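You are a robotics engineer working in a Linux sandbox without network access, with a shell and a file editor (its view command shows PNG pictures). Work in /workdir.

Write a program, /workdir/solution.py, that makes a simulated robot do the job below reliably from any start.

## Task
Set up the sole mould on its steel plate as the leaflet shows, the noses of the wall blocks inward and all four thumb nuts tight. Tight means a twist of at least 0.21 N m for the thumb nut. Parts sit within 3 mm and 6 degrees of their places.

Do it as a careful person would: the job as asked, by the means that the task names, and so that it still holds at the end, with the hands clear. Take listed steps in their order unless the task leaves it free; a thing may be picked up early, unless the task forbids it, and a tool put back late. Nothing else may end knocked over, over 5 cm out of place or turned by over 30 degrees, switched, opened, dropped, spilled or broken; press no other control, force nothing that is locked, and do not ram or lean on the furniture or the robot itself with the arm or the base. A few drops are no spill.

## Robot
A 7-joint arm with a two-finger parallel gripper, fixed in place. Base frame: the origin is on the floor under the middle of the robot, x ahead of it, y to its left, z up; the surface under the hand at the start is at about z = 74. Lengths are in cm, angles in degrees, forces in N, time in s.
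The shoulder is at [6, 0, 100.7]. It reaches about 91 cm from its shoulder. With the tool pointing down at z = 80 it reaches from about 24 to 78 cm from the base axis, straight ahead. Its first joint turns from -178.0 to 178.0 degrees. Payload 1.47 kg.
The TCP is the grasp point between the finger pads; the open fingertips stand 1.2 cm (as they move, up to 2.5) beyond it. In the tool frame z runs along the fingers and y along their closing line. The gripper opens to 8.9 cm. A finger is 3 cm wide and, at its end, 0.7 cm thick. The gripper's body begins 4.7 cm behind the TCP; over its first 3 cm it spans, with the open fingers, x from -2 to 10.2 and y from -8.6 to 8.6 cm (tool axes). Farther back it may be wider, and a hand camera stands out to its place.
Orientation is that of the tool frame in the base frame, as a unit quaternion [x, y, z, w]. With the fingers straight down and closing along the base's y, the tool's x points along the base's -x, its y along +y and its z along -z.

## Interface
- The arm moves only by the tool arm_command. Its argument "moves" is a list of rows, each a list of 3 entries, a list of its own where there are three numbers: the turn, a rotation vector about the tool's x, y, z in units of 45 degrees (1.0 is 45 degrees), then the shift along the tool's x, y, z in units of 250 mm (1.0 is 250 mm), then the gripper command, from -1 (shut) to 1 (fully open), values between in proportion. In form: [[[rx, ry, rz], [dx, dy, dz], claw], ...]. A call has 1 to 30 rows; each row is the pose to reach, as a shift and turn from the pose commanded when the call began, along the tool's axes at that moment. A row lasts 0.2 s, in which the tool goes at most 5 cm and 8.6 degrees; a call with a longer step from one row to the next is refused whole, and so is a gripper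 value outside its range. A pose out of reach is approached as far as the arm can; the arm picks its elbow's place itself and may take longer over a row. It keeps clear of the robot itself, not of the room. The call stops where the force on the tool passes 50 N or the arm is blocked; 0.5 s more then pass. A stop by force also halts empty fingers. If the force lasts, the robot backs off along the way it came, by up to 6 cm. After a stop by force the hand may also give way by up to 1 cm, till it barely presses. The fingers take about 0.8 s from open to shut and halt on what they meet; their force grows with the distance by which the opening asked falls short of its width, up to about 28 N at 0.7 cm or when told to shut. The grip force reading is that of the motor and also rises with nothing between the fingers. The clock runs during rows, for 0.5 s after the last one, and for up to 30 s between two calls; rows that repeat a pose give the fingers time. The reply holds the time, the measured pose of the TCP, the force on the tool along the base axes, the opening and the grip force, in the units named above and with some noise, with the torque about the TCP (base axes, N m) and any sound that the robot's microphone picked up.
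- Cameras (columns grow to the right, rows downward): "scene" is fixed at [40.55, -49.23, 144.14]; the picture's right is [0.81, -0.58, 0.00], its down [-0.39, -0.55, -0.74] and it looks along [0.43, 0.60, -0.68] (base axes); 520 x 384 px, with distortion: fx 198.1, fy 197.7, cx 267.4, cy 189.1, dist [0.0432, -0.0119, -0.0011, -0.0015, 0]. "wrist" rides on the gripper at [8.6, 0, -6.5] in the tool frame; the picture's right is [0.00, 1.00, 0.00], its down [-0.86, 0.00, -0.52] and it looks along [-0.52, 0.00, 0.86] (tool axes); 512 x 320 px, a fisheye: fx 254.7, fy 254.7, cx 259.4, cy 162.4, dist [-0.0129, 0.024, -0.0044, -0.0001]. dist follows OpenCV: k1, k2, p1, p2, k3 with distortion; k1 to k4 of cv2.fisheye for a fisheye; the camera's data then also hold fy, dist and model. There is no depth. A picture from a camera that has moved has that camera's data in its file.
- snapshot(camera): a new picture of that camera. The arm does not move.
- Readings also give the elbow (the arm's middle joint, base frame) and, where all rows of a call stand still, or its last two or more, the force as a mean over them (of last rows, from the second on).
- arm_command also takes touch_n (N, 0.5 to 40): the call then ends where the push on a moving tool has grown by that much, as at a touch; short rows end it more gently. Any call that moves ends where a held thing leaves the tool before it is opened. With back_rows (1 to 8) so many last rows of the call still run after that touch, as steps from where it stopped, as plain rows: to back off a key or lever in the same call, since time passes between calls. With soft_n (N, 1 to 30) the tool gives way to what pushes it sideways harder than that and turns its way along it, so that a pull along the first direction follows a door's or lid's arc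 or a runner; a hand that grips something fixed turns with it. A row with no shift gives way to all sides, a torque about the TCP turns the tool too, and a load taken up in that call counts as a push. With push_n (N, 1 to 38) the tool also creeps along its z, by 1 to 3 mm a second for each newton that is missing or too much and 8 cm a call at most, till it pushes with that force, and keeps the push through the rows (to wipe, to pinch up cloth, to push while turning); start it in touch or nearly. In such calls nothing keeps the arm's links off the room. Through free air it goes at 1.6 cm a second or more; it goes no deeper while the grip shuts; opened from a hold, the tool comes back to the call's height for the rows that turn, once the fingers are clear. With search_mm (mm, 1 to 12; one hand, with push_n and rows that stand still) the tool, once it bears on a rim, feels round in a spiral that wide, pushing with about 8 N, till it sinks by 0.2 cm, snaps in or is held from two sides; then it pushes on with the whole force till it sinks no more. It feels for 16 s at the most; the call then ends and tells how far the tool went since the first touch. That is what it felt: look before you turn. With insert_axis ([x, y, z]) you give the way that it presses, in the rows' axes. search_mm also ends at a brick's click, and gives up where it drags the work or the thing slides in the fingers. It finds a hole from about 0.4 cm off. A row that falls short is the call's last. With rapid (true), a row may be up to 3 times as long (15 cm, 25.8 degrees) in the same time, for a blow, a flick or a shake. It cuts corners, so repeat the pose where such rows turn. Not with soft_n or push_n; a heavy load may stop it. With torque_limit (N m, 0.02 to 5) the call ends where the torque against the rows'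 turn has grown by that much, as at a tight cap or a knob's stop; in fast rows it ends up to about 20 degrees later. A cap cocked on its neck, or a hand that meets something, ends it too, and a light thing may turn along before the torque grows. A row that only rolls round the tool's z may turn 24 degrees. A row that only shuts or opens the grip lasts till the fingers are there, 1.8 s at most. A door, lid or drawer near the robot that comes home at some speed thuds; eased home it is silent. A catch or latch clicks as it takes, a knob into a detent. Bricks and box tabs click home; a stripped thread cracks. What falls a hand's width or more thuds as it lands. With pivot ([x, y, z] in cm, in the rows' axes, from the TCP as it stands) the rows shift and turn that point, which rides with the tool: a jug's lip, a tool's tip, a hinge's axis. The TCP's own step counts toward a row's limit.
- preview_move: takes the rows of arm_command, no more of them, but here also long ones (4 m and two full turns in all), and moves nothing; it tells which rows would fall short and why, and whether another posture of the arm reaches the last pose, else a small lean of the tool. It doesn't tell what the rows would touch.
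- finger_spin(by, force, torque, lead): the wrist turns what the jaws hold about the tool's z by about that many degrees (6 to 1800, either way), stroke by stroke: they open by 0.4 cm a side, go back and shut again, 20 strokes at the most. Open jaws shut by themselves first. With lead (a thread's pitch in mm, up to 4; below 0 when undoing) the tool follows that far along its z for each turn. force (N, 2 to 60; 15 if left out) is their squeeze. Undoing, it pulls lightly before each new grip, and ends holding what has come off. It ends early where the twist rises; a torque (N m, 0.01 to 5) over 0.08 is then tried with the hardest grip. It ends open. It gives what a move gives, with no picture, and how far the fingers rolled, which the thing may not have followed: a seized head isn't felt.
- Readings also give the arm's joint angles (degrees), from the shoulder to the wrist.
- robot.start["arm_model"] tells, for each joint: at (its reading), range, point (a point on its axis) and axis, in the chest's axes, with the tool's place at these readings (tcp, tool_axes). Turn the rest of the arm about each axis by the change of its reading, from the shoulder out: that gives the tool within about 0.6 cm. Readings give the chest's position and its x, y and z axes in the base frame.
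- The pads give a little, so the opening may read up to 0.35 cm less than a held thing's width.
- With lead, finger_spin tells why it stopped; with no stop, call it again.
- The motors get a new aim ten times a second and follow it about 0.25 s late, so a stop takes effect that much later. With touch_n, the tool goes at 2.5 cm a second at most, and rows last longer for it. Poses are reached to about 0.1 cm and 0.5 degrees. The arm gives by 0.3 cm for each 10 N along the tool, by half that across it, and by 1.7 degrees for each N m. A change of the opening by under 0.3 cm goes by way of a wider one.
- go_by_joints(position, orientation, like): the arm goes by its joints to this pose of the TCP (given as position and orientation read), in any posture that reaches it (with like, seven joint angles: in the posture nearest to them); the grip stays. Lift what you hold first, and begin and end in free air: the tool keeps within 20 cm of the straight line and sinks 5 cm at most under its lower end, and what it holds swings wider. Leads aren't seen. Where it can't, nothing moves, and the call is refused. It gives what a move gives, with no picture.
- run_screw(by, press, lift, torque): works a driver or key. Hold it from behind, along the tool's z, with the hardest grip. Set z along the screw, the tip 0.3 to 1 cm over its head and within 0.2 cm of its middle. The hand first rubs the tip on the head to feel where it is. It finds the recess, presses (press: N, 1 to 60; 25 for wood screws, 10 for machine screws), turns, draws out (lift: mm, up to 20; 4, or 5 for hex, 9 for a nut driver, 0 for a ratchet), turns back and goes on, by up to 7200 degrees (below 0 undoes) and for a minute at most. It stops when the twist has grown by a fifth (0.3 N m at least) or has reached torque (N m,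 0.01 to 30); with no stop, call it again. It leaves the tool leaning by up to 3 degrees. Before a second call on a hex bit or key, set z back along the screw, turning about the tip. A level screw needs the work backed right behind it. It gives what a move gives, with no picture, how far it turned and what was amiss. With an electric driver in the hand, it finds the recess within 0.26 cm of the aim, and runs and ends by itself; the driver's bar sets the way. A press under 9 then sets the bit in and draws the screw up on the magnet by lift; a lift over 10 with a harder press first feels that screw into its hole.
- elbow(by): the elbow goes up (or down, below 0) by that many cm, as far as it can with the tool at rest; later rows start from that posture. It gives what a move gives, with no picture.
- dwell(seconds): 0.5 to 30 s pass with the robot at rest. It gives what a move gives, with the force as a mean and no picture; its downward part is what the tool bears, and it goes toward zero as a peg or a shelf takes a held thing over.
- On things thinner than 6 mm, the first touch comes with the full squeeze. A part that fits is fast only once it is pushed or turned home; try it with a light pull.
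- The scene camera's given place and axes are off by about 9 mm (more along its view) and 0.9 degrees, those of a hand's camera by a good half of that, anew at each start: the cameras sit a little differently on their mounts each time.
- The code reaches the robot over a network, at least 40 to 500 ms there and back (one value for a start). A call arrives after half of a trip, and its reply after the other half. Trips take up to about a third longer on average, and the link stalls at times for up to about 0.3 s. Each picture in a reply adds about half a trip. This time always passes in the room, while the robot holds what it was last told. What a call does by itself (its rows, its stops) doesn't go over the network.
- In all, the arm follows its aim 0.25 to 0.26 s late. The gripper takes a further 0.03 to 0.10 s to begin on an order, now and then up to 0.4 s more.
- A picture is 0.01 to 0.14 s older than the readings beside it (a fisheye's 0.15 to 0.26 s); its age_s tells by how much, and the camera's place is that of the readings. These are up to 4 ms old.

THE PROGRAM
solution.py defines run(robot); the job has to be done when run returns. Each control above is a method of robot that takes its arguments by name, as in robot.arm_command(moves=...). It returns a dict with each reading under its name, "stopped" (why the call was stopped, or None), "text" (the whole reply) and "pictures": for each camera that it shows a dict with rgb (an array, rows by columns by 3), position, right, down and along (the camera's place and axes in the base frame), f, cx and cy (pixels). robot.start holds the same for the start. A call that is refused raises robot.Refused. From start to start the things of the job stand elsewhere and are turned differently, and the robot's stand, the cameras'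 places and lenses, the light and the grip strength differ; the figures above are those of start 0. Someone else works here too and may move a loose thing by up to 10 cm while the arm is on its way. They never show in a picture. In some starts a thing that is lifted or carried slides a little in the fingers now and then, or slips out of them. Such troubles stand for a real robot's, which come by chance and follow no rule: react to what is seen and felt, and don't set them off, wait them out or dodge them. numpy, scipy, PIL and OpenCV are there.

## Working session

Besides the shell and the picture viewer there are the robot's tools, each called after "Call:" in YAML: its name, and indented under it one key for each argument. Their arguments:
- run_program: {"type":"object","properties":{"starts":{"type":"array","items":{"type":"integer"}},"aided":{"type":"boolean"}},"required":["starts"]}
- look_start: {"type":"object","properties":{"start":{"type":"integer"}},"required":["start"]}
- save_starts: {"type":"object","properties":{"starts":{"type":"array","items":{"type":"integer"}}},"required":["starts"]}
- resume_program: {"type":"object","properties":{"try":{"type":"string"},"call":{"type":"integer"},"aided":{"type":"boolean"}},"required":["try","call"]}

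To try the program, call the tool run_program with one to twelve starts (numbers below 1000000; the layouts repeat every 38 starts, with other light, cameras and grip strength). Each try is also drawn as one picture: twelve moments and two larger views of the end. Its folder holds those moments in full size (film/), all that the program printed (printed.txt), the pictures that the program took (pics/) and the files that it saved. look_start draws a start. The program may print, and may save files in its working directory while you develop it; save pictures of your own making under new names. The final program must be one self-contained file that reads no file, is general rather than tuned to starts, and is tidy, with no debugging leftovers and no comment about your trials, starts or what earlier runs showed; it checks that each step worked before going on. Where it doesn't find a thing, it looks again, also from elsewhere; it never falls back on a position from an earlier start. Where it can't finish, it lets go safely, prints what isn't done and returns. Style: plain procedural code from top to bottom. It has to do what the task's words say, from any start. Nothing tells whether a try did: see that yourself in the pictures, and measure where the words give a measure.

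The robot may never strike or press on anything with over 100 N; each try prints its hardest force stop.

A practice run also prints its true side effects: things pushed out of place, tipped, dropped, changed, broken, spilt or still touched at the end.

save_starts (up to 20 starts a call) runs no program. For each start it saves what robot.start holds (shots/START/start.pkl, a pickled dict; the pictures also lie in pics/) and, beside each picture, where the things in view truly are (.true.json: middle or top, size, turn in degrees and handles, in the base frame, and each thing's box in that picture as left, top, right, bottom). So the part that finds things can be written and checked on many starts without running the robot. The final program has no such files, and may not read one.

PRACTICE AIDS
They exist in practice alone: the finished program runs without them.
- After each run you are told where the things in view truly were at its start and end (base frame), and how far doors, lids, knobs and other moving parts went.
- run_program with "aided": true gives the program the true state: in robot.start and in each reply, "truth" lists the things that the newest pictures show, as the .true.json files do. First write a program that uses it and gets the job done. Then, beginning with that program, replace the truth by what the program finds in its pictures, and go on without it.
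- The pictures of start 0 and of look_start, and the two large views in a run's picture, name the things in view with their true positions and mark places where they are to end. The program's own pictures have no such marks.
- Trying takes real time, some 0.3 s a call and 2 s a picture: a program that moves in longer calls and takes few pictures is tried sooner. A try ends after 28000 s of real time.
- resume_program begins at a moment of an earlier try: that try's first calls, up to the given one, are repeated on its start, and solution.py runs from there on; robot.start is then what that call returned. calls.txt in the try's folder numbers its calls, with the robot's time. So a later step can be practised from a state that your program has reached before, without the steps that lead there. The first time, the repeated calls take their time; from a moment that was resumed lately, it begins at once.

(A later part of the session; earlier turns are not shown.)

View /workdir/tmp/a.png

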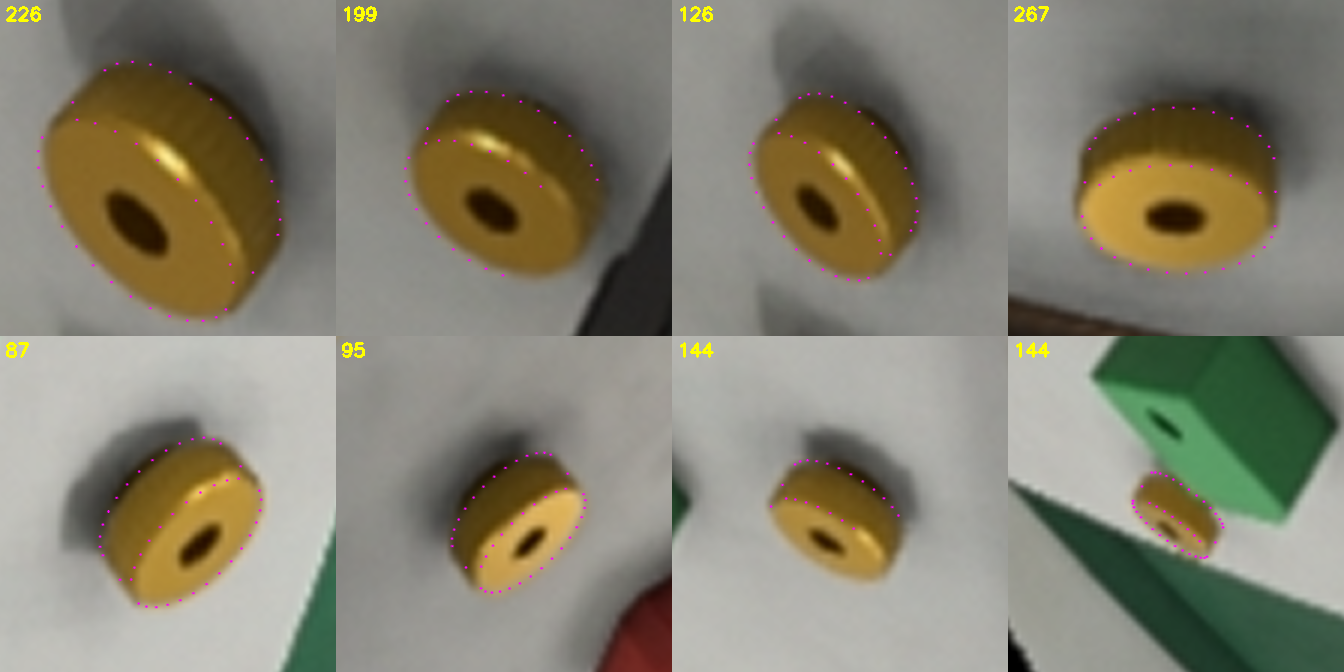

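```bash
cd /workdir && ls && wc -l src/*.py tools/* && cat build.sh && cat src/1_geometry.py src/2_things.py
```

```text
build.sh
pics
runs
shots
solution.py
src
start0
tmp
tools
  128 src/1_geometry.py
   70 src/2_things.py
  420 src/3_vision.py
  176 src/4_motion.py
  100 src/5_survey.py
  211 src/6_handling.py
   60 src/7_steps.py
   64 tools/base.py
  134 tools/core.py
   38 tools/dev_tail.py
   14 tools/exp.sh
    5 tools/log.py
   11 tools/mont.py
   21 tools/off.py
    6 tools/pics.py
    9 tools/show.py
   25 tools/vis.py
 1492 total
#!/bin/bash
# build.sh [final]
cd /workdir
if [ "$1" = final ]; then cat src/[1-8]*.py | grep -v '#D$' > solution.py; else cat src/[1-8]*.py tools/dev_tail.py > solution.py; fi
python3 -c "import ast;ast.parse(open('solution.py').read())" && wc -l solution.py
"""Set up the sole mould: sole bed, arch pad, heel and toe pads, wall blocks, covers, thumb nuts.

Lengths are in cm and angles in degrees. A pose is a 4 x 4 matrix. The frame of a part
has its origin under the part's middle; that of the plate lies on the plate's top, with
x toward the toe. The dict called job carries the robot and all that is known so far.
"""
import cv2
import numpy as np
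from numpy.linalg import inv, norm
from scipy.optimize import least_squares
from scipy.spatial import KDTree
from scipy.spatial.transform import Rotation


class GiveUp(Exception):
    """A step cannot be finished."""


class Slipped(Exception):
    """The held part has left the fingers."""


# ---------------------------------------------------------------- poses and outlines

def wrap(angle):
    return (angle + 180) % 360 - 180


def twist(six):
    """The pose with this shift and this rotation vector."""
    matrix = np.eye(4)
    matrix[:3, :3] = Rotation.from_rotvec(six[3:], degrees=True).as_matrix()
    matrix[:3, 3] = six[:3]
    return matrix


def untwist(matrix):
    return np.r_[matrix[:3, 3], Rotation.from_matrix(matrix[:3, :3]).as_rotvec(degrees=True)]


def pose(x=0, y=0, z=0, yaw=0):
    return twist([x, y, z, 0, 0, yaw])


def apply(matrix, points):
    return np.asarray(points, float) @ matrix[:3, :3].T + matrix[:3, 3]


def turned_about(point, rotation):
    return pose(*point) @ twist([0, 0, 0, *rotation]) @ inv(pose(*point))


def yaw_of(matrix):
    return np.degrees(np.arctan2(matrix[1, 0], matrix[0, 0]))


def tilt_of(matrix):
    return np.degrees(np.arccos(min(1, abs(matrix[2, 2]))))


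def ring(x, y, radius, count=20):
    angle = np.arange(count) * 2 * np.pi / count
    return np.c_[x + radius * np.cos(angle), y + radius * np.sin(angle)]


def box(x0, x1, y0, y1):
    (x0, x1), (y0, y1) = sorted((x0, x1)), sorted((y0, y1))
    return np.array([(x0, y0), (x1, y0), (x1, y1), (x0, y1)], float)


def rounded(x, half_x, half_y, radius):
    corners = []
    for quarter, (side_x, side_y) in enumerate([(1, 1), (-1, 1), (-1, -1), (1, -1)]):
        angle = np.radians(90 * quarter + np.linspace(2, 88, 5))
        corners.append(np.c_[x + side_x * (half_x - radius) + radius * np.cos(angle),
                             side_y * (half_y - radius) + radius * np.sin(angle)])
    return np.vstack(corners)


def mirrored(half):
    """The counter-clockwise outline made of this half and its mirror image in the x axis."""
    half = np.array(half, float)
    whole = np.vstack([half, half[half[:, 1] != 0][::-1] * [1, -1]])
    return whole if cv2.contourArea(whole.astype(np.float32), True) > 0 else whole[::-1]


def corners_of(low, high):
    return np.array([(x, y, z) for x in (low[0], high[0]) for y in (low[1], high[1]) for z in (low[2], high[2])])


TOP, FOOT, UPRIGHT, ON_TOP, UNDER = range(5)
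RELIEF_CELL = 0.04


def solid(prisms, holes=(), pockets=(), bevel=0.0, step=0.2):
    """Points on the edges, and a height map, of upright prisms (outline, low, high) with holes and pockets."""
    height = max(high for _, _, high in prisms)
    prisms = [(outline, low + bevel, high - 0.7 * bevel) for outline, low, high in prisms]
    loops = [(outline, low, high, [(TOP, high), (FOOT, low)] if high > low else [(ON_TOP, high)], 0.15 * bevel)
             for outline, low, high in prisms]
    loops += [(hole[::-1], 0, 0, [(ON_TOP, height), (UNDER, 0)], 0) for hole in holes]
    loops += [(pocket[::-1], 0, 0, [(ON_TOP, height)], 0) for pocket in pockets]
    rows = []
    for outline, low, high, levels, inset in loops:
        sides = np.roll(outline, -1, 0) - outline
        along = sides / norm(sides, axis=1, keepdims=True)
        outward = along[:, ::-1] * [1, -1]
        for i, corner in enumerate(outline):
            count = max(1, round(norm(sides[i]) / step))
            for share in (np.arange(count) + 0.5) / count:
                point = corner + share * sides[i] - inset * outward[i]
                rows += [[*point, z, *along[i], 0, *outward[i], *outward[i], high - low, sort] for sort, z in levels]
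            for z in np.arange(low + step, high - step / 2, step):
                rows.append([*corner, z, 0, 0, 1, *outward[i], *outward[i - 1], high - low, UPRIGHT])
    rows = np.array(rows)
    extent = np.abs(rows[:, :2]).max(0) + 0.5
    relief = np.zeros((2 * extent[::-1] / RELIEF_CELL).astype(int), np.float32)
    for outline, _, high in sorted(prisms, key=lambda prism: prism[2]):
        cv2.fillPoly(relief, [np.round((outline + extent) / RELIEF_CELL).astype(np.int32)], float(high))
    face = relief.copy()
    for hollow in [*holes, *pockets]:
        cv2.fillPoly(face, [np.round((hollow + extent) / RELIEF_CELL).astype(np.int32)], 0)
    return dict(points=rows[:, :3], along=rows[:, 3:6], outward=rows[:, 6:8], outward_before=rows[:, 8:10],
                wall=rows[:, 10], sort=rows[:, 11], height=height, extent=extent, outline=prisms[0][0],
                radius=norm(rows[:, :2], axis=1).max(), relief=cv2.erode(relief, np.ones((5, 5))),
                face=np.argwhere(face[::3, ::3] > 0)[:, ::-1] * 3 * RELIEF_CELL - extent)


# ---------------------------------------------------------------- the things of the job

BENCH_Z = 74.0
PLATE_THICKNESS = 1.4
POSTS = [(x, y) for y in (7.0, -7.0) for x in (-8.8, 8.8)]
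LABELS = [box(-16.1, -11.5, -9.1, -7.5), box(11.5, 16.1, -9.1, -7.5)]
RIBS = [box(x - 0.22, x + 0.22, 5.24 * side, 9.1 * side) for x in (-6.9, -2.3, 2.3, 6.9) for side in (1, -1)]
RIBS += [box(-7.12, 7.12, 8.87 * side, 9.39 * side) for side in (1, -1)]
PINS = [(x, y * side, height) for side in (1, -1) for x, y, height in
        [(-13.9, 1.4, 2.0), (13.9, 2.1, 2.0), (-4.6, 7.6, 1.4), (0, 7.6, 1.4), (4.6, 7.6, 1.4)]]
PINS += [(-8, 0, 0.8), (6, 0, 0.8)]
PLATE = solid([(label, 0, 0) for label in LABELS] + [(rib, 0, 0.8) for rib in RIBS]
              + [(ring(x, y, 0.39, 12), 0, height) for x, y, height in PINS]
              + [(ring(x, y, 0.9), 0, 2.75) for x, y in POSTS]
              + [(ring(x, y, 0.37, 12), 2.75, 4.75) for x, y in POSTS], step=0.25)

SOLE = mirrored([(-11.05, 0), (-10.9, 0.85), (-10.5, 1.6), (-10, 2.15), (-9, 2.73), (-8, 2.9), (-7, 2.88),
                 (-6, 2.8), (-5, 2.68), (-4, 2.55), (-3, 2.48), (-2, 2.52), (-1, 2.65), (0, 2.83), (1, 3.05),
                 (2, 3.27), (3, 3.5), (4, 3.7), (5, 3.73), (6, 3.6), (7, 3.38), (8, 3.03), (9, 2.55),
                 (10, 1.85), (10.6, 1.15), (10.95, 0.5), (11.05, 0)]) - [0.09, 0]
HEEL = mirrored([(-3.83, 3.13), (-0.05, 4.86), (3.8, 4.86), (3.8, 3.36), (2.9, 3.2), (2.0, 2.83), (1.25, 2.25),
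                 (0.68, 1.5), (0.38, 0.75), (0.28, 0)])
TOE = mirrored([(3.83, 3.13), (0.05, 4.86), (-3.8, 4.86), (-3.8, 3.28), (-2.9, 3.0), (-2.0, 2.52), (-1.25, 1.9),
                (-0.68, 1.2), (-0.36, 0.55), (-0.26, 0)])


def wall_block(length, hue, x):
    """A wall block with its nose toward -x."""
    half = length / 2
    outline = mirrored([(half, 1.99), (0.6 - half, 1.99), (-half, 1.2)])
    return dict(shape=solid([(outline, 0, 2.8)], [ring(half - 1.15, 0, 0.46)], bevel=0.15), hue=hue, period=360,
                grips=[(0, 0, 90), (0.3, 0, 0)], tips=1.55, entry=1.75,
                places=[pose(x, side * (8.75 - half), 0, side * 90) for side in (1, -1)])


def pad(outline, hue, side, hole_y):
    """A pad that is hollow toward the middle of the plate; it can be gripped by its back, a horn or a shoulder."""
    grips = [(side * 1.5, 0, 90), (side * -3.4, 4, 0), (side * -3.4, -4, 0),
             (side * -0.9, 3.8, side * -32), (side * -0.9, -3.8, side * 32)]
    holes = [ring(side * 2.1, y, 0.46) for y in (hole_y, -hole_y)]
    return dict(shape=solid([(outline, 0, 2.8)], holes, bevel=0.15), hue=hue, period=360,
                grips=grips, tips=1.55, entry=2.35, places=[pose(side * 11.8)])


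# The kinds of part, in the order of the leaflet.
# period: the turn after which a part looks the same (0: round). lies_at: its height over the bench at the start.
# grips: (x, y, yaw), closing along their own y; the first one suits the plate. tips: fingertips over the part's foot.
# entry: the height over its place at which it meets pins or rims. rests_at: the height to which it then sinks.
KINDS = {
    'sole bed': dict(shape=solid([(SOLE, 0, 1.3)], [ring(-8, 0, 0.46), ring(6, 0, 0.46)],
                                 [rounded(-1.8, 2.27, 1.47, 0.8)], bevel=0.05),
                     shade='dark', period=360, grips=[(-2.7, 0, 0), (-8, 0, 0), (1, 0, 0)], tips=0.3, entry=1.15,
                     places=[pose()]),
    'arch pad': dict(shape=solid([(rounded(0, 2.2, 1.4, 0.7), 0, 1.4)], bevel=0.22), shade='white', period=180,
                     grips=[(0, 0, 0), (0, 0, 90)], tips=0.85, entry=0.8, places=[pose(-1.8, 0, 0.5)]),
    'heel pad': pad(HEEL, 46, -1, 1.4),
    'toe pad': pad(TOE, 22, 1, 2.1),
    'red wall block': wall_block(5.3, 1, -4.6),
    'blue wall block': wall_block(5.4, 222, 0),
    'green wall block': wall_block(4.6, 132, 4.6),
    'slotted cover': dict(shape=solid([(rounded(0, 10.39, 1.59, 0.4), 0, 0.8)],
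                                      [ring(-8.8, 0, 0.46), ring(8.8, 0, 0.46), rounded(0, 6.6, 0.49, 0.47)], bevel=0.08),
                          shade='steel', period=180, lies_at=1.0, grips=[(0, 0, 0), (4, 0, 0), (-4, 0, 0)], tips=0.2,
                          entry=2.0, places=[pose(0, y, 2.8) for y in (7, -7)]),
    'thumb nut': dict(shape=solid([(ring(0, 0, 1.35, 36), 0.45, 1.5)], [ring(0, 0, 0.42)], bevel=0.06), hue=42, period=0,
                      grips=[(0, 0, yaw) for yaw in range(0, 180, 15)], tips=0.42, entry=1.2, rests_at=0.7,
                      places=[pose(x, y, 3.6) for x, y in POSTS]),
}
```

```bash
cd /workdir && cat src/3_vision.py
```

```text
# ---------------------------------------------------------------- seeing

CAMERA_IN_TOOL = pose(8.63, 0, -6.49, 90) @ twist([0, 0, 0, -31.12, 0, 0])


def tip_length(gap):
    """How far the fingertips stand beyond the TCP at this opening."""
    return np.sqrt(5.5 ** 2 - (gap / 2 - 0.9) ** 2) - 2.97


def hand_boxes(gap):
    """Fingers, knuckles, body and camera as boxes: lowest and highest x, |y| and z in the tool frame."""
    inner, tip = gap / 2, tip_length(gap)
    return np.array([[(-1.5, inner, tip - 4), (1.5, inner + 0.85, tip)],
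                     [(-1.5, inner, tip - 4), (1.5, inner + 1.25, tip - 1.4)],
                     [(-2, inner, tip - 6), (2, inner + 2.2, tip - 3.7)],
                     [(-1.7, inner + 1, tip - 6), (1.7, inner + 4.5, tip - 4.6)],
                     [(-3, 0, -25), (3, 8.6, -4.7)],
                     [(0, 0, -14), (11, 3.5, -4.7)]])


def sample(image, x, y):
    rows = len(x)
    if rows == 0:
        return np.zeros(x.shape + image.shape[2:])
    values = cv2.remap(image, np.float32(x).reshape(rows, -1), np.float32(y).reshape(rows, -1), cv2.INTER_LINEAR)
    return values.reshape(x.shape + image.shape[2:])


def project(view, points):
    lens = view['lens']
    local = apply(inv(view['camera']), points)
    radius = np.hypot(local[..., 0], local[..., 1]) + 1e-9
    angle = np.arctan2(radius, local[..., 2])
    scale = angle * np.polyval([*lens['dist'][::-1], 1], np.minimum(angle, 1.5) ** 2) / radius
    return np.stack([lens['cx'] + lens['f'] * scale * local[..., 0],
                     lens['cy'] + lens['fy'] * scale * local[..., 1]], -1)


def sight_lines(lens, pixels):
    """Unit vectors, in the camera's axes, through these pixels."""
    plane = (pixels - [lens['cx'], lens['cy']]) / [lens['f'], lens['fy']]
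    radius = angle = norm(plane, axis=1) + 1e-9
    for _ in range(8):
        angle = radius / np.polyval([*lens['dist'][::-1], 1], angle ** 2)
    return np.c_[plane * (np.sin(angle) / radius)[:, None], np.cos(angle)]


def make_view(picture, gap, mount):
    """A picture of the hand camera, balanced to grey, with its poses and a mask of what the fingers leave clear."""
    given = np.eye(4)
    axes = np.array([picture['right'], picture['down'], picture['along']]).T
    given[:3, :3], given[:3, 3] = Rotation.from_matrix(axes).as_matrix(), picture['position']
    image = picture['rgb'].astype(np.float32)
    greyish = image[(image.min(2) > 0.75 * image.max(2)) & (image.min(2) > 60)]
    if len(greyish) > 1000:
        image *= 150 / np.median(greyish, axis=0)
    view = dict(given=given, camera=given @ mount, tool=given @ inv(CAMERA_IN_TOOL), lens=picture, image=image)
    clear = np.zeros(image.shape[:2], np.uint8)
    cv2.circle(clear, (round(picture['cx']), round(picture['cy'])), round(1.07 * picture['f']), 1, -1)
    for side in (1, -1):
        for low, high in hand_boxes(gap)[:4]:
            corners = apply(view['tool'], corners_of(low, high) * [1, side, 1])
            cv2.fillConvexPoly(clear, cv2.convexHull(np.int32(project(view, corners))), 0)
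    view['clear'] = cv2.erode(clear, np.ones((7, 7)), borderValue=0).astype(np.float32)
    return view


def facing_edges(shape, eye, chosen):
    """Which of the chosen edge points face this place (or these places), given in the shape's frame."""
    sort, toward = shape['sort'][chosen], eye[..., None, :] - shape['points'][chosen]
    facing = (toward[..., :2] * shape['outward'][chosen]).sum(-1)
    facing_before = (toward[..., :2] * shape['outward_before'][chosen]).sum(-1)
    broad = 255 * shape['wall'][chosen] * facing / (toward ** 2).sum(-1) > 3.5
    near_side = np.isin(sort, (TOP, ON_TOP)) == (toward[..., 2] > 0)
    return np.select([sort == UPRIGHT, sort >= ON_TOP, near_side],
                     [facing * facing_before < 0, near_side, (facing <= 0) | broad], facing > 0)


def visible_edges(shape, eye):
    """The edge points that face this place and are not hidden by the shape itself."""
    chosen = np.flatnonzero(facing_edges(shape, eye, slice(None)))
    if eye[2] < shape['height'] + 3:
        return chosen
    points = shape['points'][chosen]
    toward = eye - points
    shares = np.outer((shape['height'] - points[:, 2]) / toward[:, 2], np.linspace(0, 1, int(10 * shape['height'])))
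    rays = points[:, None] + toward[:, None] * shares[..., None]
    cells = (rays[..., :2] + shape['extent']) / RELIEF_CELL
    return chosen[(sample(shape['relief'], cells[..., 0], cells[..., 1]) < rays[..., 2] + 0.05).all(1)]


def seek_edges(view, points, along, reach):
    """For each point the nearest strong edge within reach pixels: its pixel, its normal and its contrast."""
    pixels = project(view, points)
    tangent = project(view, points + 0.01 * along) - pixels
    tangent /= norm(tangent, axis=1, keepdims=True) + 1e-12
    normal = tangent[:, ::-1] * [1, -1]
    offsets = np.arange(-reach - 1, reach + 1.01, 0.25)
    grid = (pixels[:, None, None] + normal[:, None, None] * offsets[:, None, None]
            + tangent[:, None, None] * np.array([-1.2, -0.4, 0.4, 1.2])[:, None])
    profile = sample(view['image'], grid[..., 0], grid[..., 1]).mean(2)
    slope, offsets = norm(profile[:, 6:] - profile[:, :-6], axis=2), offsets[3:-3]
    middle = slope[:, 1:-1]
    merit = ((middle >= slope[:, :-2]) & (middle > slope[:, 2:])) * np.sqrt(middle)
    best = (merit * np.exp(-0.5 * (offsets[1:-1] / reach) ** 2)).argmax(1) + 1
    before, peak, after = (slope[np.arange(len(best)), best + k] for k in (-1, 0, 1))
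    found = (merit.max(1) > 0) & (peak > 9)
    shift = offsets[best] + 0.125 * (before - after) / np.minimum(before - 2 * peak + after, -1e-6)
    return pixels + normal * (shift * found)[:, None], normal, peak * found


def fit(views, shape, start, slack, pivot=None, reaches=(4, 3, 2, 1.5), top_only=False):
    """Move a shape till its edges lie on those in the views; gives its pose and the share of edge points that do.

    slack tells how far it may shift and turn in the axes of pivot, reaches how far off an edge is sought in each round.
    """
    pivot = start if pivot is None else pivot
    units = np.diag(slack)[np.flatnonzero(slack)]

    def moved(values):
        return pivot @ twist(values @ units) @ inv(pivot) @ start

    def misses(values):
        placed = moved(values)
        return np.concatenate([((project(view, apply(placed, points)) - pixels) * normal).sum(1)
                               for view, points, pixels, normal, _ in matches])

    values = np.zeros(len(units))
    for reach in reaches:
        placed, matches = moved(values), []
        for view in views:
            chosen = visible_edges(shape, apply(inv(placed), view['camera'][:3, 3]))
            chosen = chosen[np.isin(shape['sort'][chosen], (TOP, ON_TOP)) | (not top_only)]
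            chosen = chosen[sample(view['clear'], *project(view, apply(placed, shape['points'][chosen])).T) > 0.5]
            if len(chosen) > 0:
                points, along = shape['points'][chosen], shape['along'][chosen] @ placed[:3, :3].T
                matches.append((view, points, *seek_edges(view, apply(placed, points), along, reach)))
        if sum(len(match[1]) for match in matches) < 20:
            return start, 0.0
        contrast = np.concatenate([match[4] for match in matches])
        miss = misses(values)
        slopes = np.array([misses(values + 1e-3 * unit) - miss for unit in np.eye(len(units))]).T / 1e-3
        step = np.zeros(len(units))
        for spread in reach * np.array([1, 0.6, 0.35, 0.35, 0.35, 0.35, 0.35, 0.35]):
            weight = np.minimum(contrast / 40, 1) / (1 + ((miss + slopes @ step) / spread) ** 2) ** 2
            step = -np.linalg.solve(slopes.T @ (slopes * weight[:, None]) + np.eye(len(units)),
                                    slopes.T @ (weight * miss) + values)
        values += step
    return moved(values), np.mean((contrast > 0) & (np.abs(misses(values)) < 0.9))


def from_above(views, frame, half, cell):
    """The xy plane of frame, out to half, as the views show it, and a mask of where they do."""
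    x, y = np.meshgrid(*(np.arange(-h, h + cell / 2, cell) for h in half))
    points = apply(frame, np.stack([x, y, 0 * x], -1))
    image, best = np.full(x.shape + (3,), 150, np.float32), np.zeros(x.shape)
    for view in views:
        u, v = np.moveaxis(project(view, points), -1, 0)
        toward = view['camera'][:3, 3] - points
        merit = (sample(view['clear'], u, v) > 0.5) * toward[..., 2] / norm(toward, axis=2) ** 3
        merit[toward[..., 2] < 0.45 * norm(toward, axis=2)] = 0
        image[merit > best] = sample(view['image'], u, v)[merit > best]
        best = np.maximum(best, merit)
    return image, best > 0


def ramp(values, low, high):
    return np.clip((values - low) / (high - low), 0, 1).astype(np.float32)


def likeness(image, kind, cell):
    """How much each pixel of a picture from above looks like the top of this kind, from 0 to 1."""
    hue, saturation, value = cv2.split(cv2.cvtColor(image, cv2.COLOR_RGB2HSV))
    if 'hue' in kind:
        tolerance = 14 if kind['hue'] < 90 else 35
        tinted = ramp(np.abs(wrap(hue - kind['hue'])), 1.5 * tolerance, 0.7 * tolerance) * ramp(saturation, 0.15, 0.35)
        return np.maximum(tinted, 0.9 * ramp(value, 180, 205) * ramp(saturation, 0.5, 0.4)) if kind['period'] == 0 else tinted
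    grey = ramp(saturation, 0.45, 0.3)
    if kind['shade'] == 'dark':
        return grey * ramp(value, 115, 90)
    if kind['shade'] == 'steel':
        return grey * ramp(value, 45, 65)
    around = cv2.medianBlur(np.uint8(np.clip(value * 0.7, 1, 255)), 2 * int(4.5 / cell) + 1) / 0.7
    return grey * ramp(value / around, 1.04, 1.16)


def correlate(image, points, weights, yaw, cell):
    """At each pixel, the weighted mean of the image over these points, turned by yaw and moved there."""
    cells = np.round(points @ pose(yaw=yaw)[:2, :2].T / cell).astype(int)
    half = np.abs(cells).max(0)
    kernel = np.zeros(2 * half[::-1] + 1, np.float32)
    np.add.at(kernel, tuple((cells + half).T[::-1]), weights / len(points))
    return cv2.filter2D(image, -1, kernel, borderType=cv2.BORDER_CONSTANT)


def best_places(score_at, yaws, frame, half, cell, apart, count):
    """The highest peaks of score_at(yaw), at least apart from each other, as (pose, score)."""
    best, best_yaw = score_at(yaws[0]), yaws[0]
    for yaw in yaws[1:]:
        score = score_at(yaw)
        best, best_yaw = np.maximum(best, score), np.where(score > best, yaw, best_yaw)
    best_yaw = np.broadcast_to(best_yaw, best.shape)
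    places = []
    for _ in range(count):
        row, column = np.unravel_index(best.argmax(), best.shape)
        places.append((frame @ pose(column * cell - half[0], row * cell - half[1], 0, best_yaw[row, column]),
                       best[row, column]))
        cv2.circle(best, (int(column), int(row)), int(apart / cell), -1.0, -1)
    return places


def find_plate(view, yaws):
    """The plate's pose by its dark ribs and white labels, and how well they match."""
    frame, half, cell = pose(*view['camera'][:2, 3], BENCH_Z + PLATE_THICKNESS + 0.3), (45, 45), 0.25
    image, seen = from_above([view], frame, half, cell)
    grey = np.log(cv2.GaussianBlur(image.mean(2), (0, 0), 0.6) + 10)
    seen = cv2.erode(np.uint8(seen), np.ones((9, 9)))
    dark = ramp(cv2.morphologyEx(grey, cv2.MORPH_BLACKHAT, np.ones((9, 9))), 0.1, 0.5) * seen
    light = ramp(cv2.morphologyEx(grey, cv2.MORPH_TOPHAT, np.ones((13, 13))), 0.1, 0.4) * seen
    dark, light = (cv2.GaussianBlur(layer, (0, 0), 0.8) for layer in (dark, light))
    ribs, labels, bare = (solid([(outline, 0, 1) for outline in outlines])['face']
                          for outlines in (RIBS, LABELS, [box(-12, 12, 1.5, 4), box(-12, 12, -4, -1.5)]))

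    def score_at(yaw):
        return (correlate(dark, ribs, 1, yaw, cell) - correlate(dark + light, bare, 1, yaw, cell)
                + 0.4 * correlate(light, labels, 1, yaw, cell))

    placed, score = best_places(score_at, yaws, frame, half, cell, 10, 1)[0]
    return pose(z=-0.3) @ placed, score


def edge_directions(image, known, blur):
    """The doubled direction of the picture's gradient as two layers, of length about 1 on an edge."""
    smooth = cv2.GaussianBlur(image, (0, 0), 0.7)
    across, down = cv2.Sobel(smooth, -1, 1, 0) / 8, cv2.Sobel(smooth, -1, 0, 1) / 8
    direction = ((across + 1j * down) ** 2).sum(2) / ((across ** 2 + down ** 2).sum(2) + 40) * known
    return [cv2.GaussianBlur(np.float32(part), (0, 0), blur) for part in (direction.real, direction.imag)]


def guess_upright(views, kind, frame, half, count):
    """Poses and scores at which a kind's top shows best, standing on the xy plane of frame within half of its origin."""
    shape = kind['shape']
    cell = np.clip(max(shape['radius'] / 22, max(half) / 150), 0.12, 0.25)
    wider = np.add(half, shape['radius'] + 0.5)
    image, seen = from_above(views, frame @ pose(z=shape['height']), wider, cell)
    like = likeness(image, kind, cell) * seen
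    real, imaginary = edge_directions(image, cv2.erode(np.uint8(seen), np.ones((7, 7))), 0.6)
    rim = np.isin(shape['sort'], (TOP, ON_TOP))
    rim_points, rim_direction = shape['points'][rim, :2], (shape['outward'][rim] @ [1, 1j]) ** 2
    x, y = np.meshgrid(*(np.arange(-h, h + cell / 2, cell) for h in wider))
    allowed = np.float32((np.abs(x) <= half[0]) & (np.abs(y) <= half[1]))

    def score_at(yaw):
        weights = rim_direction * np.exp(2j * np.radians(yaw))
        edges = (correlate(real, rim_points, weights.real, yaw, cell)
                 + correlate(imaginary, rim_points, weights.imag, yaw, cell))
        return edges * correlate(like, shape['face'], 1, yaw, cell) * allowed

    yaws = np.arange(0, max(kind['period'], 1), min(8, np.degrees(2.5 * cell / shape['radius'])))
    return best_places(score_at, yaws, frame, wider, cell, max(2.5, 0.35 * shape['radius']), count)


def find_upright(views, name, frame, half, count):
    """Parts of this name that stand on the xy plane of frame within half of its origin."""
    kind, found = KINDS[name], []
    for guess, score in guess_upright(views, kind, frame, half, count):
        if score > 0.35:
            fits = [fit(views, kind['shape'], guess @ pose(yaw=yaw), [1, 1, 0, 0, 0, 10 * bool(kind['period'])])
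                    for yaw in ((0, 90, 180, 270) if 'block' in name else (0,))]
            placed, support = max(fits, key=lambda result: result[1])
            found.append(dict(name=name, pose=placed, support=support, score=score, failed=[]))
    return found


def match_poses(views, layers, shape, poses):
    """For many poses at once, how well the shape's edges and colour agree with the views."""
    chosen = np.arange(0, len(shape['points']), len(shape['points']) // 90 | 1)
    inside = np.pad(shape['face'][::len(shape['face']) // 20], ((0, 0), (0, 1)), constant_values=0.6 * shape['height'])
    turns, shifts = poses[:, :3, :3].transpose(0, 2, 1), poses[:, None, :3, 3]
    points, along = shape['points'][chosen] @ turns + shifts, shape['along'][chosen] @ turns
    edges, edge_count, colour, colour_count = np.zeros((4, len(poses)))
    for view, layer in zip(views, layers):
        pixels = project(view, points)
        tangent = (project(view, points + 0.02 * along) - pixels) @ [1, 1j]
        tangent = (tangent / (np.abs(tangent) + 1e-9)) ** 2
        found = sample(layer, pixels[..., 0], pixels[..., 1])
        shows = found[..., 3] * facing_edges(shape, ((view['camera'][:3, 3] - shifts) @ poses[:, :3, :3])[:, 0], chosen)
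        edges -= (shows * (found[..., 0] * tangent.real + found[..., 1] * tangent.imag)).sum(1)
        edge_count += shows.sum(1)
        found = sample(layer, *np.moveaxis(project(view, inside @ turns + shifts), -1, 0))
        colour += (found[..., 2] * found[..., 3]).sum(1)
        colour_count += found[..., 3].sum(1)
    return (0.15 + edges / (edge_count + 15)) * colour / (colour_count + 5)


def jittered(poses, middle, shift, angle, random):
    """The poses, each turned about this point of its own and shifted at random."""
    changes = np.tile(np.eye(4), (len(poses), 1, 1))
    changes[:, :3, :3] = Rotation.from_rotvec(random.normal(0, angle, (len(poses), 3)), degrees=True).as_matrix()
    changes[:, :3, 3] = middle - changes[:, :3, :3] @ middle + random.normal(0, shift, (len(poses), 3))
    return poses @ changes


def find_anyhow(views, name, spot, half, others):
    """A part of this name that lies in any way near a spot on the bench and is none of the others; None if none fits."""
    kind, random = KINDS[name], np.random.default_rng(0)
    shape = kind['shape']
    middle = np.array([0, 0, shape['height'] / 2])
    taken = np.array([apply(other['pose'], middle) for other in others if other['name'] == name] + [SHOULDER])

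    def unclaimed(poses):
        return KDTree(taken).query(poses[:, :3, :3] @ middle + poses[:, :3, 3])[0] > 1.3

    seeds = np.array([guess for view in views[:3] for z in (0, 1.6, 3.2, 4.8)
                      for guess, _ in guess_upright([view], kind, pose(*spot) @ pose(z=z), half, 2 + len(taken))])
    poses = np.concatenate([seeds, jittered(np.repeat(seeds, 30, 0), middle, 0.4, 40 / shape['radius'], random)]
                           + [jittered(np.repeat(seeds, 120, 0), middle, 0.5, 90, random)] * (shape['radius'] < 4))
    for blur, keep, spreads in [(2.5, 80, (0.4, 0.3, 0.2)), (1.2, 30, (0.15, 0.1, 0.06))]:
        layers = [np.dstack([*edge_directions(view['image'], view['clear'], blur),
                             cv2.GaussianBlur(likeness(view['image'], kind, 0.11), (0, 0), blur), view['clear']])
                  for view in views]
        poses = poses[np.argsort(-match_poses(views, layers, shape, poses) * unclaimed(poses))[:keep]]
        for spread in spreads:
            trials = jittered(np.repeat(poses, 30, 0), middle, spread, 60 * spread / shape['radius'], random)
            trials[::30] = poses
            scores = (match_poses(views, layers, shape, trials) * unclaimed(trials)).reshape(-1, 30)
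            poses = trials[30 * np.arange(len(poses)) + scores.argmax(1)]
    starts = list(poses[np.argsort(-scores.max(1))[:8]])
    starts += [starts[0] @ turned_about(middle, turn) for turn in [(0, 0, 180), (0, 0, 90), (0, 0, -90), (180, 0, 0)]]
    fits = [fit(views, shape, start, [0.5, 0.5, 0.5, 10, 10, 10 * bool(kind['period'])]) for start in starts]
    poses = np.array([placed for placed, _ in fits])
    scores = match_poses(views, layers, shape, poses) * unclaimed(poses)
    best = int(np.argmax(scores * [support for _, support in fits]))
    print('   ANYHOW', name, untwist(poses[best]).round(1), 'tilt', round(tilt_of(poses[best])), [(round(float(s), 2), round(float(f[1]), 2)) for s, f in zip(scores, fits)], best)  #D
    if scores[best] > 0.25 and fits[best][1] > 0.45:
        return dict(name=name, pose=poses[best], support=fits[best][1], score=scores[best], failed=[])
    return None


def match_features(views):
    """For each two views, their given camera poses and the sight lines to the features that both show."""
    sift = cv2.SIFT_create(900, contrastThreshold=0.02)
    features = []
    for view in views:
        grey = cv2.cvtColor(view['lens']['rgb'], cv2.COLOR_RGB2GRAY)
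        grey, clear = (cv2.resize(layer, None, fx=2, fy=2, interpolation=cv2.INTER_CUBIC)
                       for layer in (grey, np.uint8(view['clear'])))
        points, descriptors = sift.detectAndCompute(grey, clear)
        if len(points) > 20:
            pixels = np.array([point.pt for point in points]) / 2 - 0.375
            features.append((view['given'], sight_lines(view['lens'], pixels), descriptors))
    pairs = []
    for i, (given_a, lines_a, descriptors_a) in enumerate(features):
        for given_b, lines_b, descriptors_b in features[:i]:
            good = [best for best, second in cv2.BFMatcher().knnMatch(descriptors_a, descriptors_b, k=2)
                    if best.distance < 0.65 * second.distance]
            if len(good) >= 5 and norm((given_a - given_b)[:3, 3]) > 4:
                pairs.append((given_a, lines_a[[match.queryIdx for match in good]],
                              given_b, lines_b[[match.trainIdx for match in good]]))
    return pairs


def calibrate_mount(pairs):
    """How the camera truly sits on the hand: so that the sight lines to features seen twice meet."""
    def misses(six):
        pixels = [np.asarray(six) * 0.5]
        for given_a, lines_a, given_b, lines_b in pairs:
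            a, b = given_a @ twist(six), given_b @ twist(six)
            base = (b - a)[:3, 3]
            normal_a, normal_b = np.cross(base, lines_a @ a[:3, :3].T), np.cross(base, lines_b @ b[:3, :3].T)
            pixels.append(255 * (normal_a * (lines_b @ b[:3, :3].T)).sum(1)
                          / np.sqrt((normal_a ** 2 + normal_b ** 2).sum(1) + 1e-9))
        return np.concatenate(pixels)

    six = np.zeros(6)
    for spread in (4, 1.5, 0.4):
        six = least_squares(misses, six, loss='cauchy', f_scale=spread, xtol=1e-4).x
    return twist(six)


def triangulate(pairs, mount):
    """The places of the features whose sight lines meet."""
    places = []
    for given_a, lines_a, given_b, lines_b in pairs:
        a, b = given_a @ mount, given_b @ mount
        lines_a, lines_b, base = lines_a @ a[:3, :3].T, lines_b @ b[:3, :3].T, (b - a)[:3, 3]
        normal = np.cross(lines_a, lines_b)
        sine = norm(normal, axis=1) + 1e-9
        depth = (np.cross(base, lines_b) * normal).sum(1) / sine ** 2
        good = (np.abs(normal @ base) < 0.1 * sine) & (sine > 0.12) & (depth > 10)
        places.append((a[:3, 3] + lines_a * depth[:, None])[good])
    return np.vstack(places)


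def leaflet_points(features, frame):
    """Points all over the leaning leaflet, from the printed features that stand high behind the plate."""
    local = apply(inv(frame), features)
    high = np.unique(np.round(local[(local[:, 2] > 2) & (local[:, 1] > 12) & (np.abs(local[:, 0]) < 35)], 0), axis=0)
    high = high[KDTree(high).query_ball_point(high, 4, return_length=True) >= 5] if len(high) else high
    if len(high) < 20:
        return np.zeros((0, 3))
    plane = least_squares(lambda p: p[0] + high[:, ::2] @ p[1:] - high[:, 1], [np.median(high[:, 1]), 0, 0], loss='cauchy')
    x = high[np.abs(plane.fun) < 1, 0]
    grid = np.mgrid[x.min() - 3:x.max() + 3.5:1.0, 0:27:1.0].reshape(2, -1).T
    return apply(frame, np.c_[grid[:, 0], plane.x[0] + grid @ plane.x[1:], grid[:, 1]])


def bin_points(views, frame):
    """Points that look red in all views that show them: the bin."""
    grid = apply(frame, np.mgrid[-70:70:1.5, -10:50:1.5, 3.5:13:1.5].reshape(3, -1).T)
    seen, red = np.zeros((2, len(grid)))
    for view in views:
        u, v = project(view, grid).T
        clear = sample(view['clear'], u, v) > 0.5
        seen += clear
        red += clear * sample(likeness(view['image'], KINDS['red wall block'], 1), u, v)
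    return grid[(seen >= 2) & (red > 0.75 * seen)]
```

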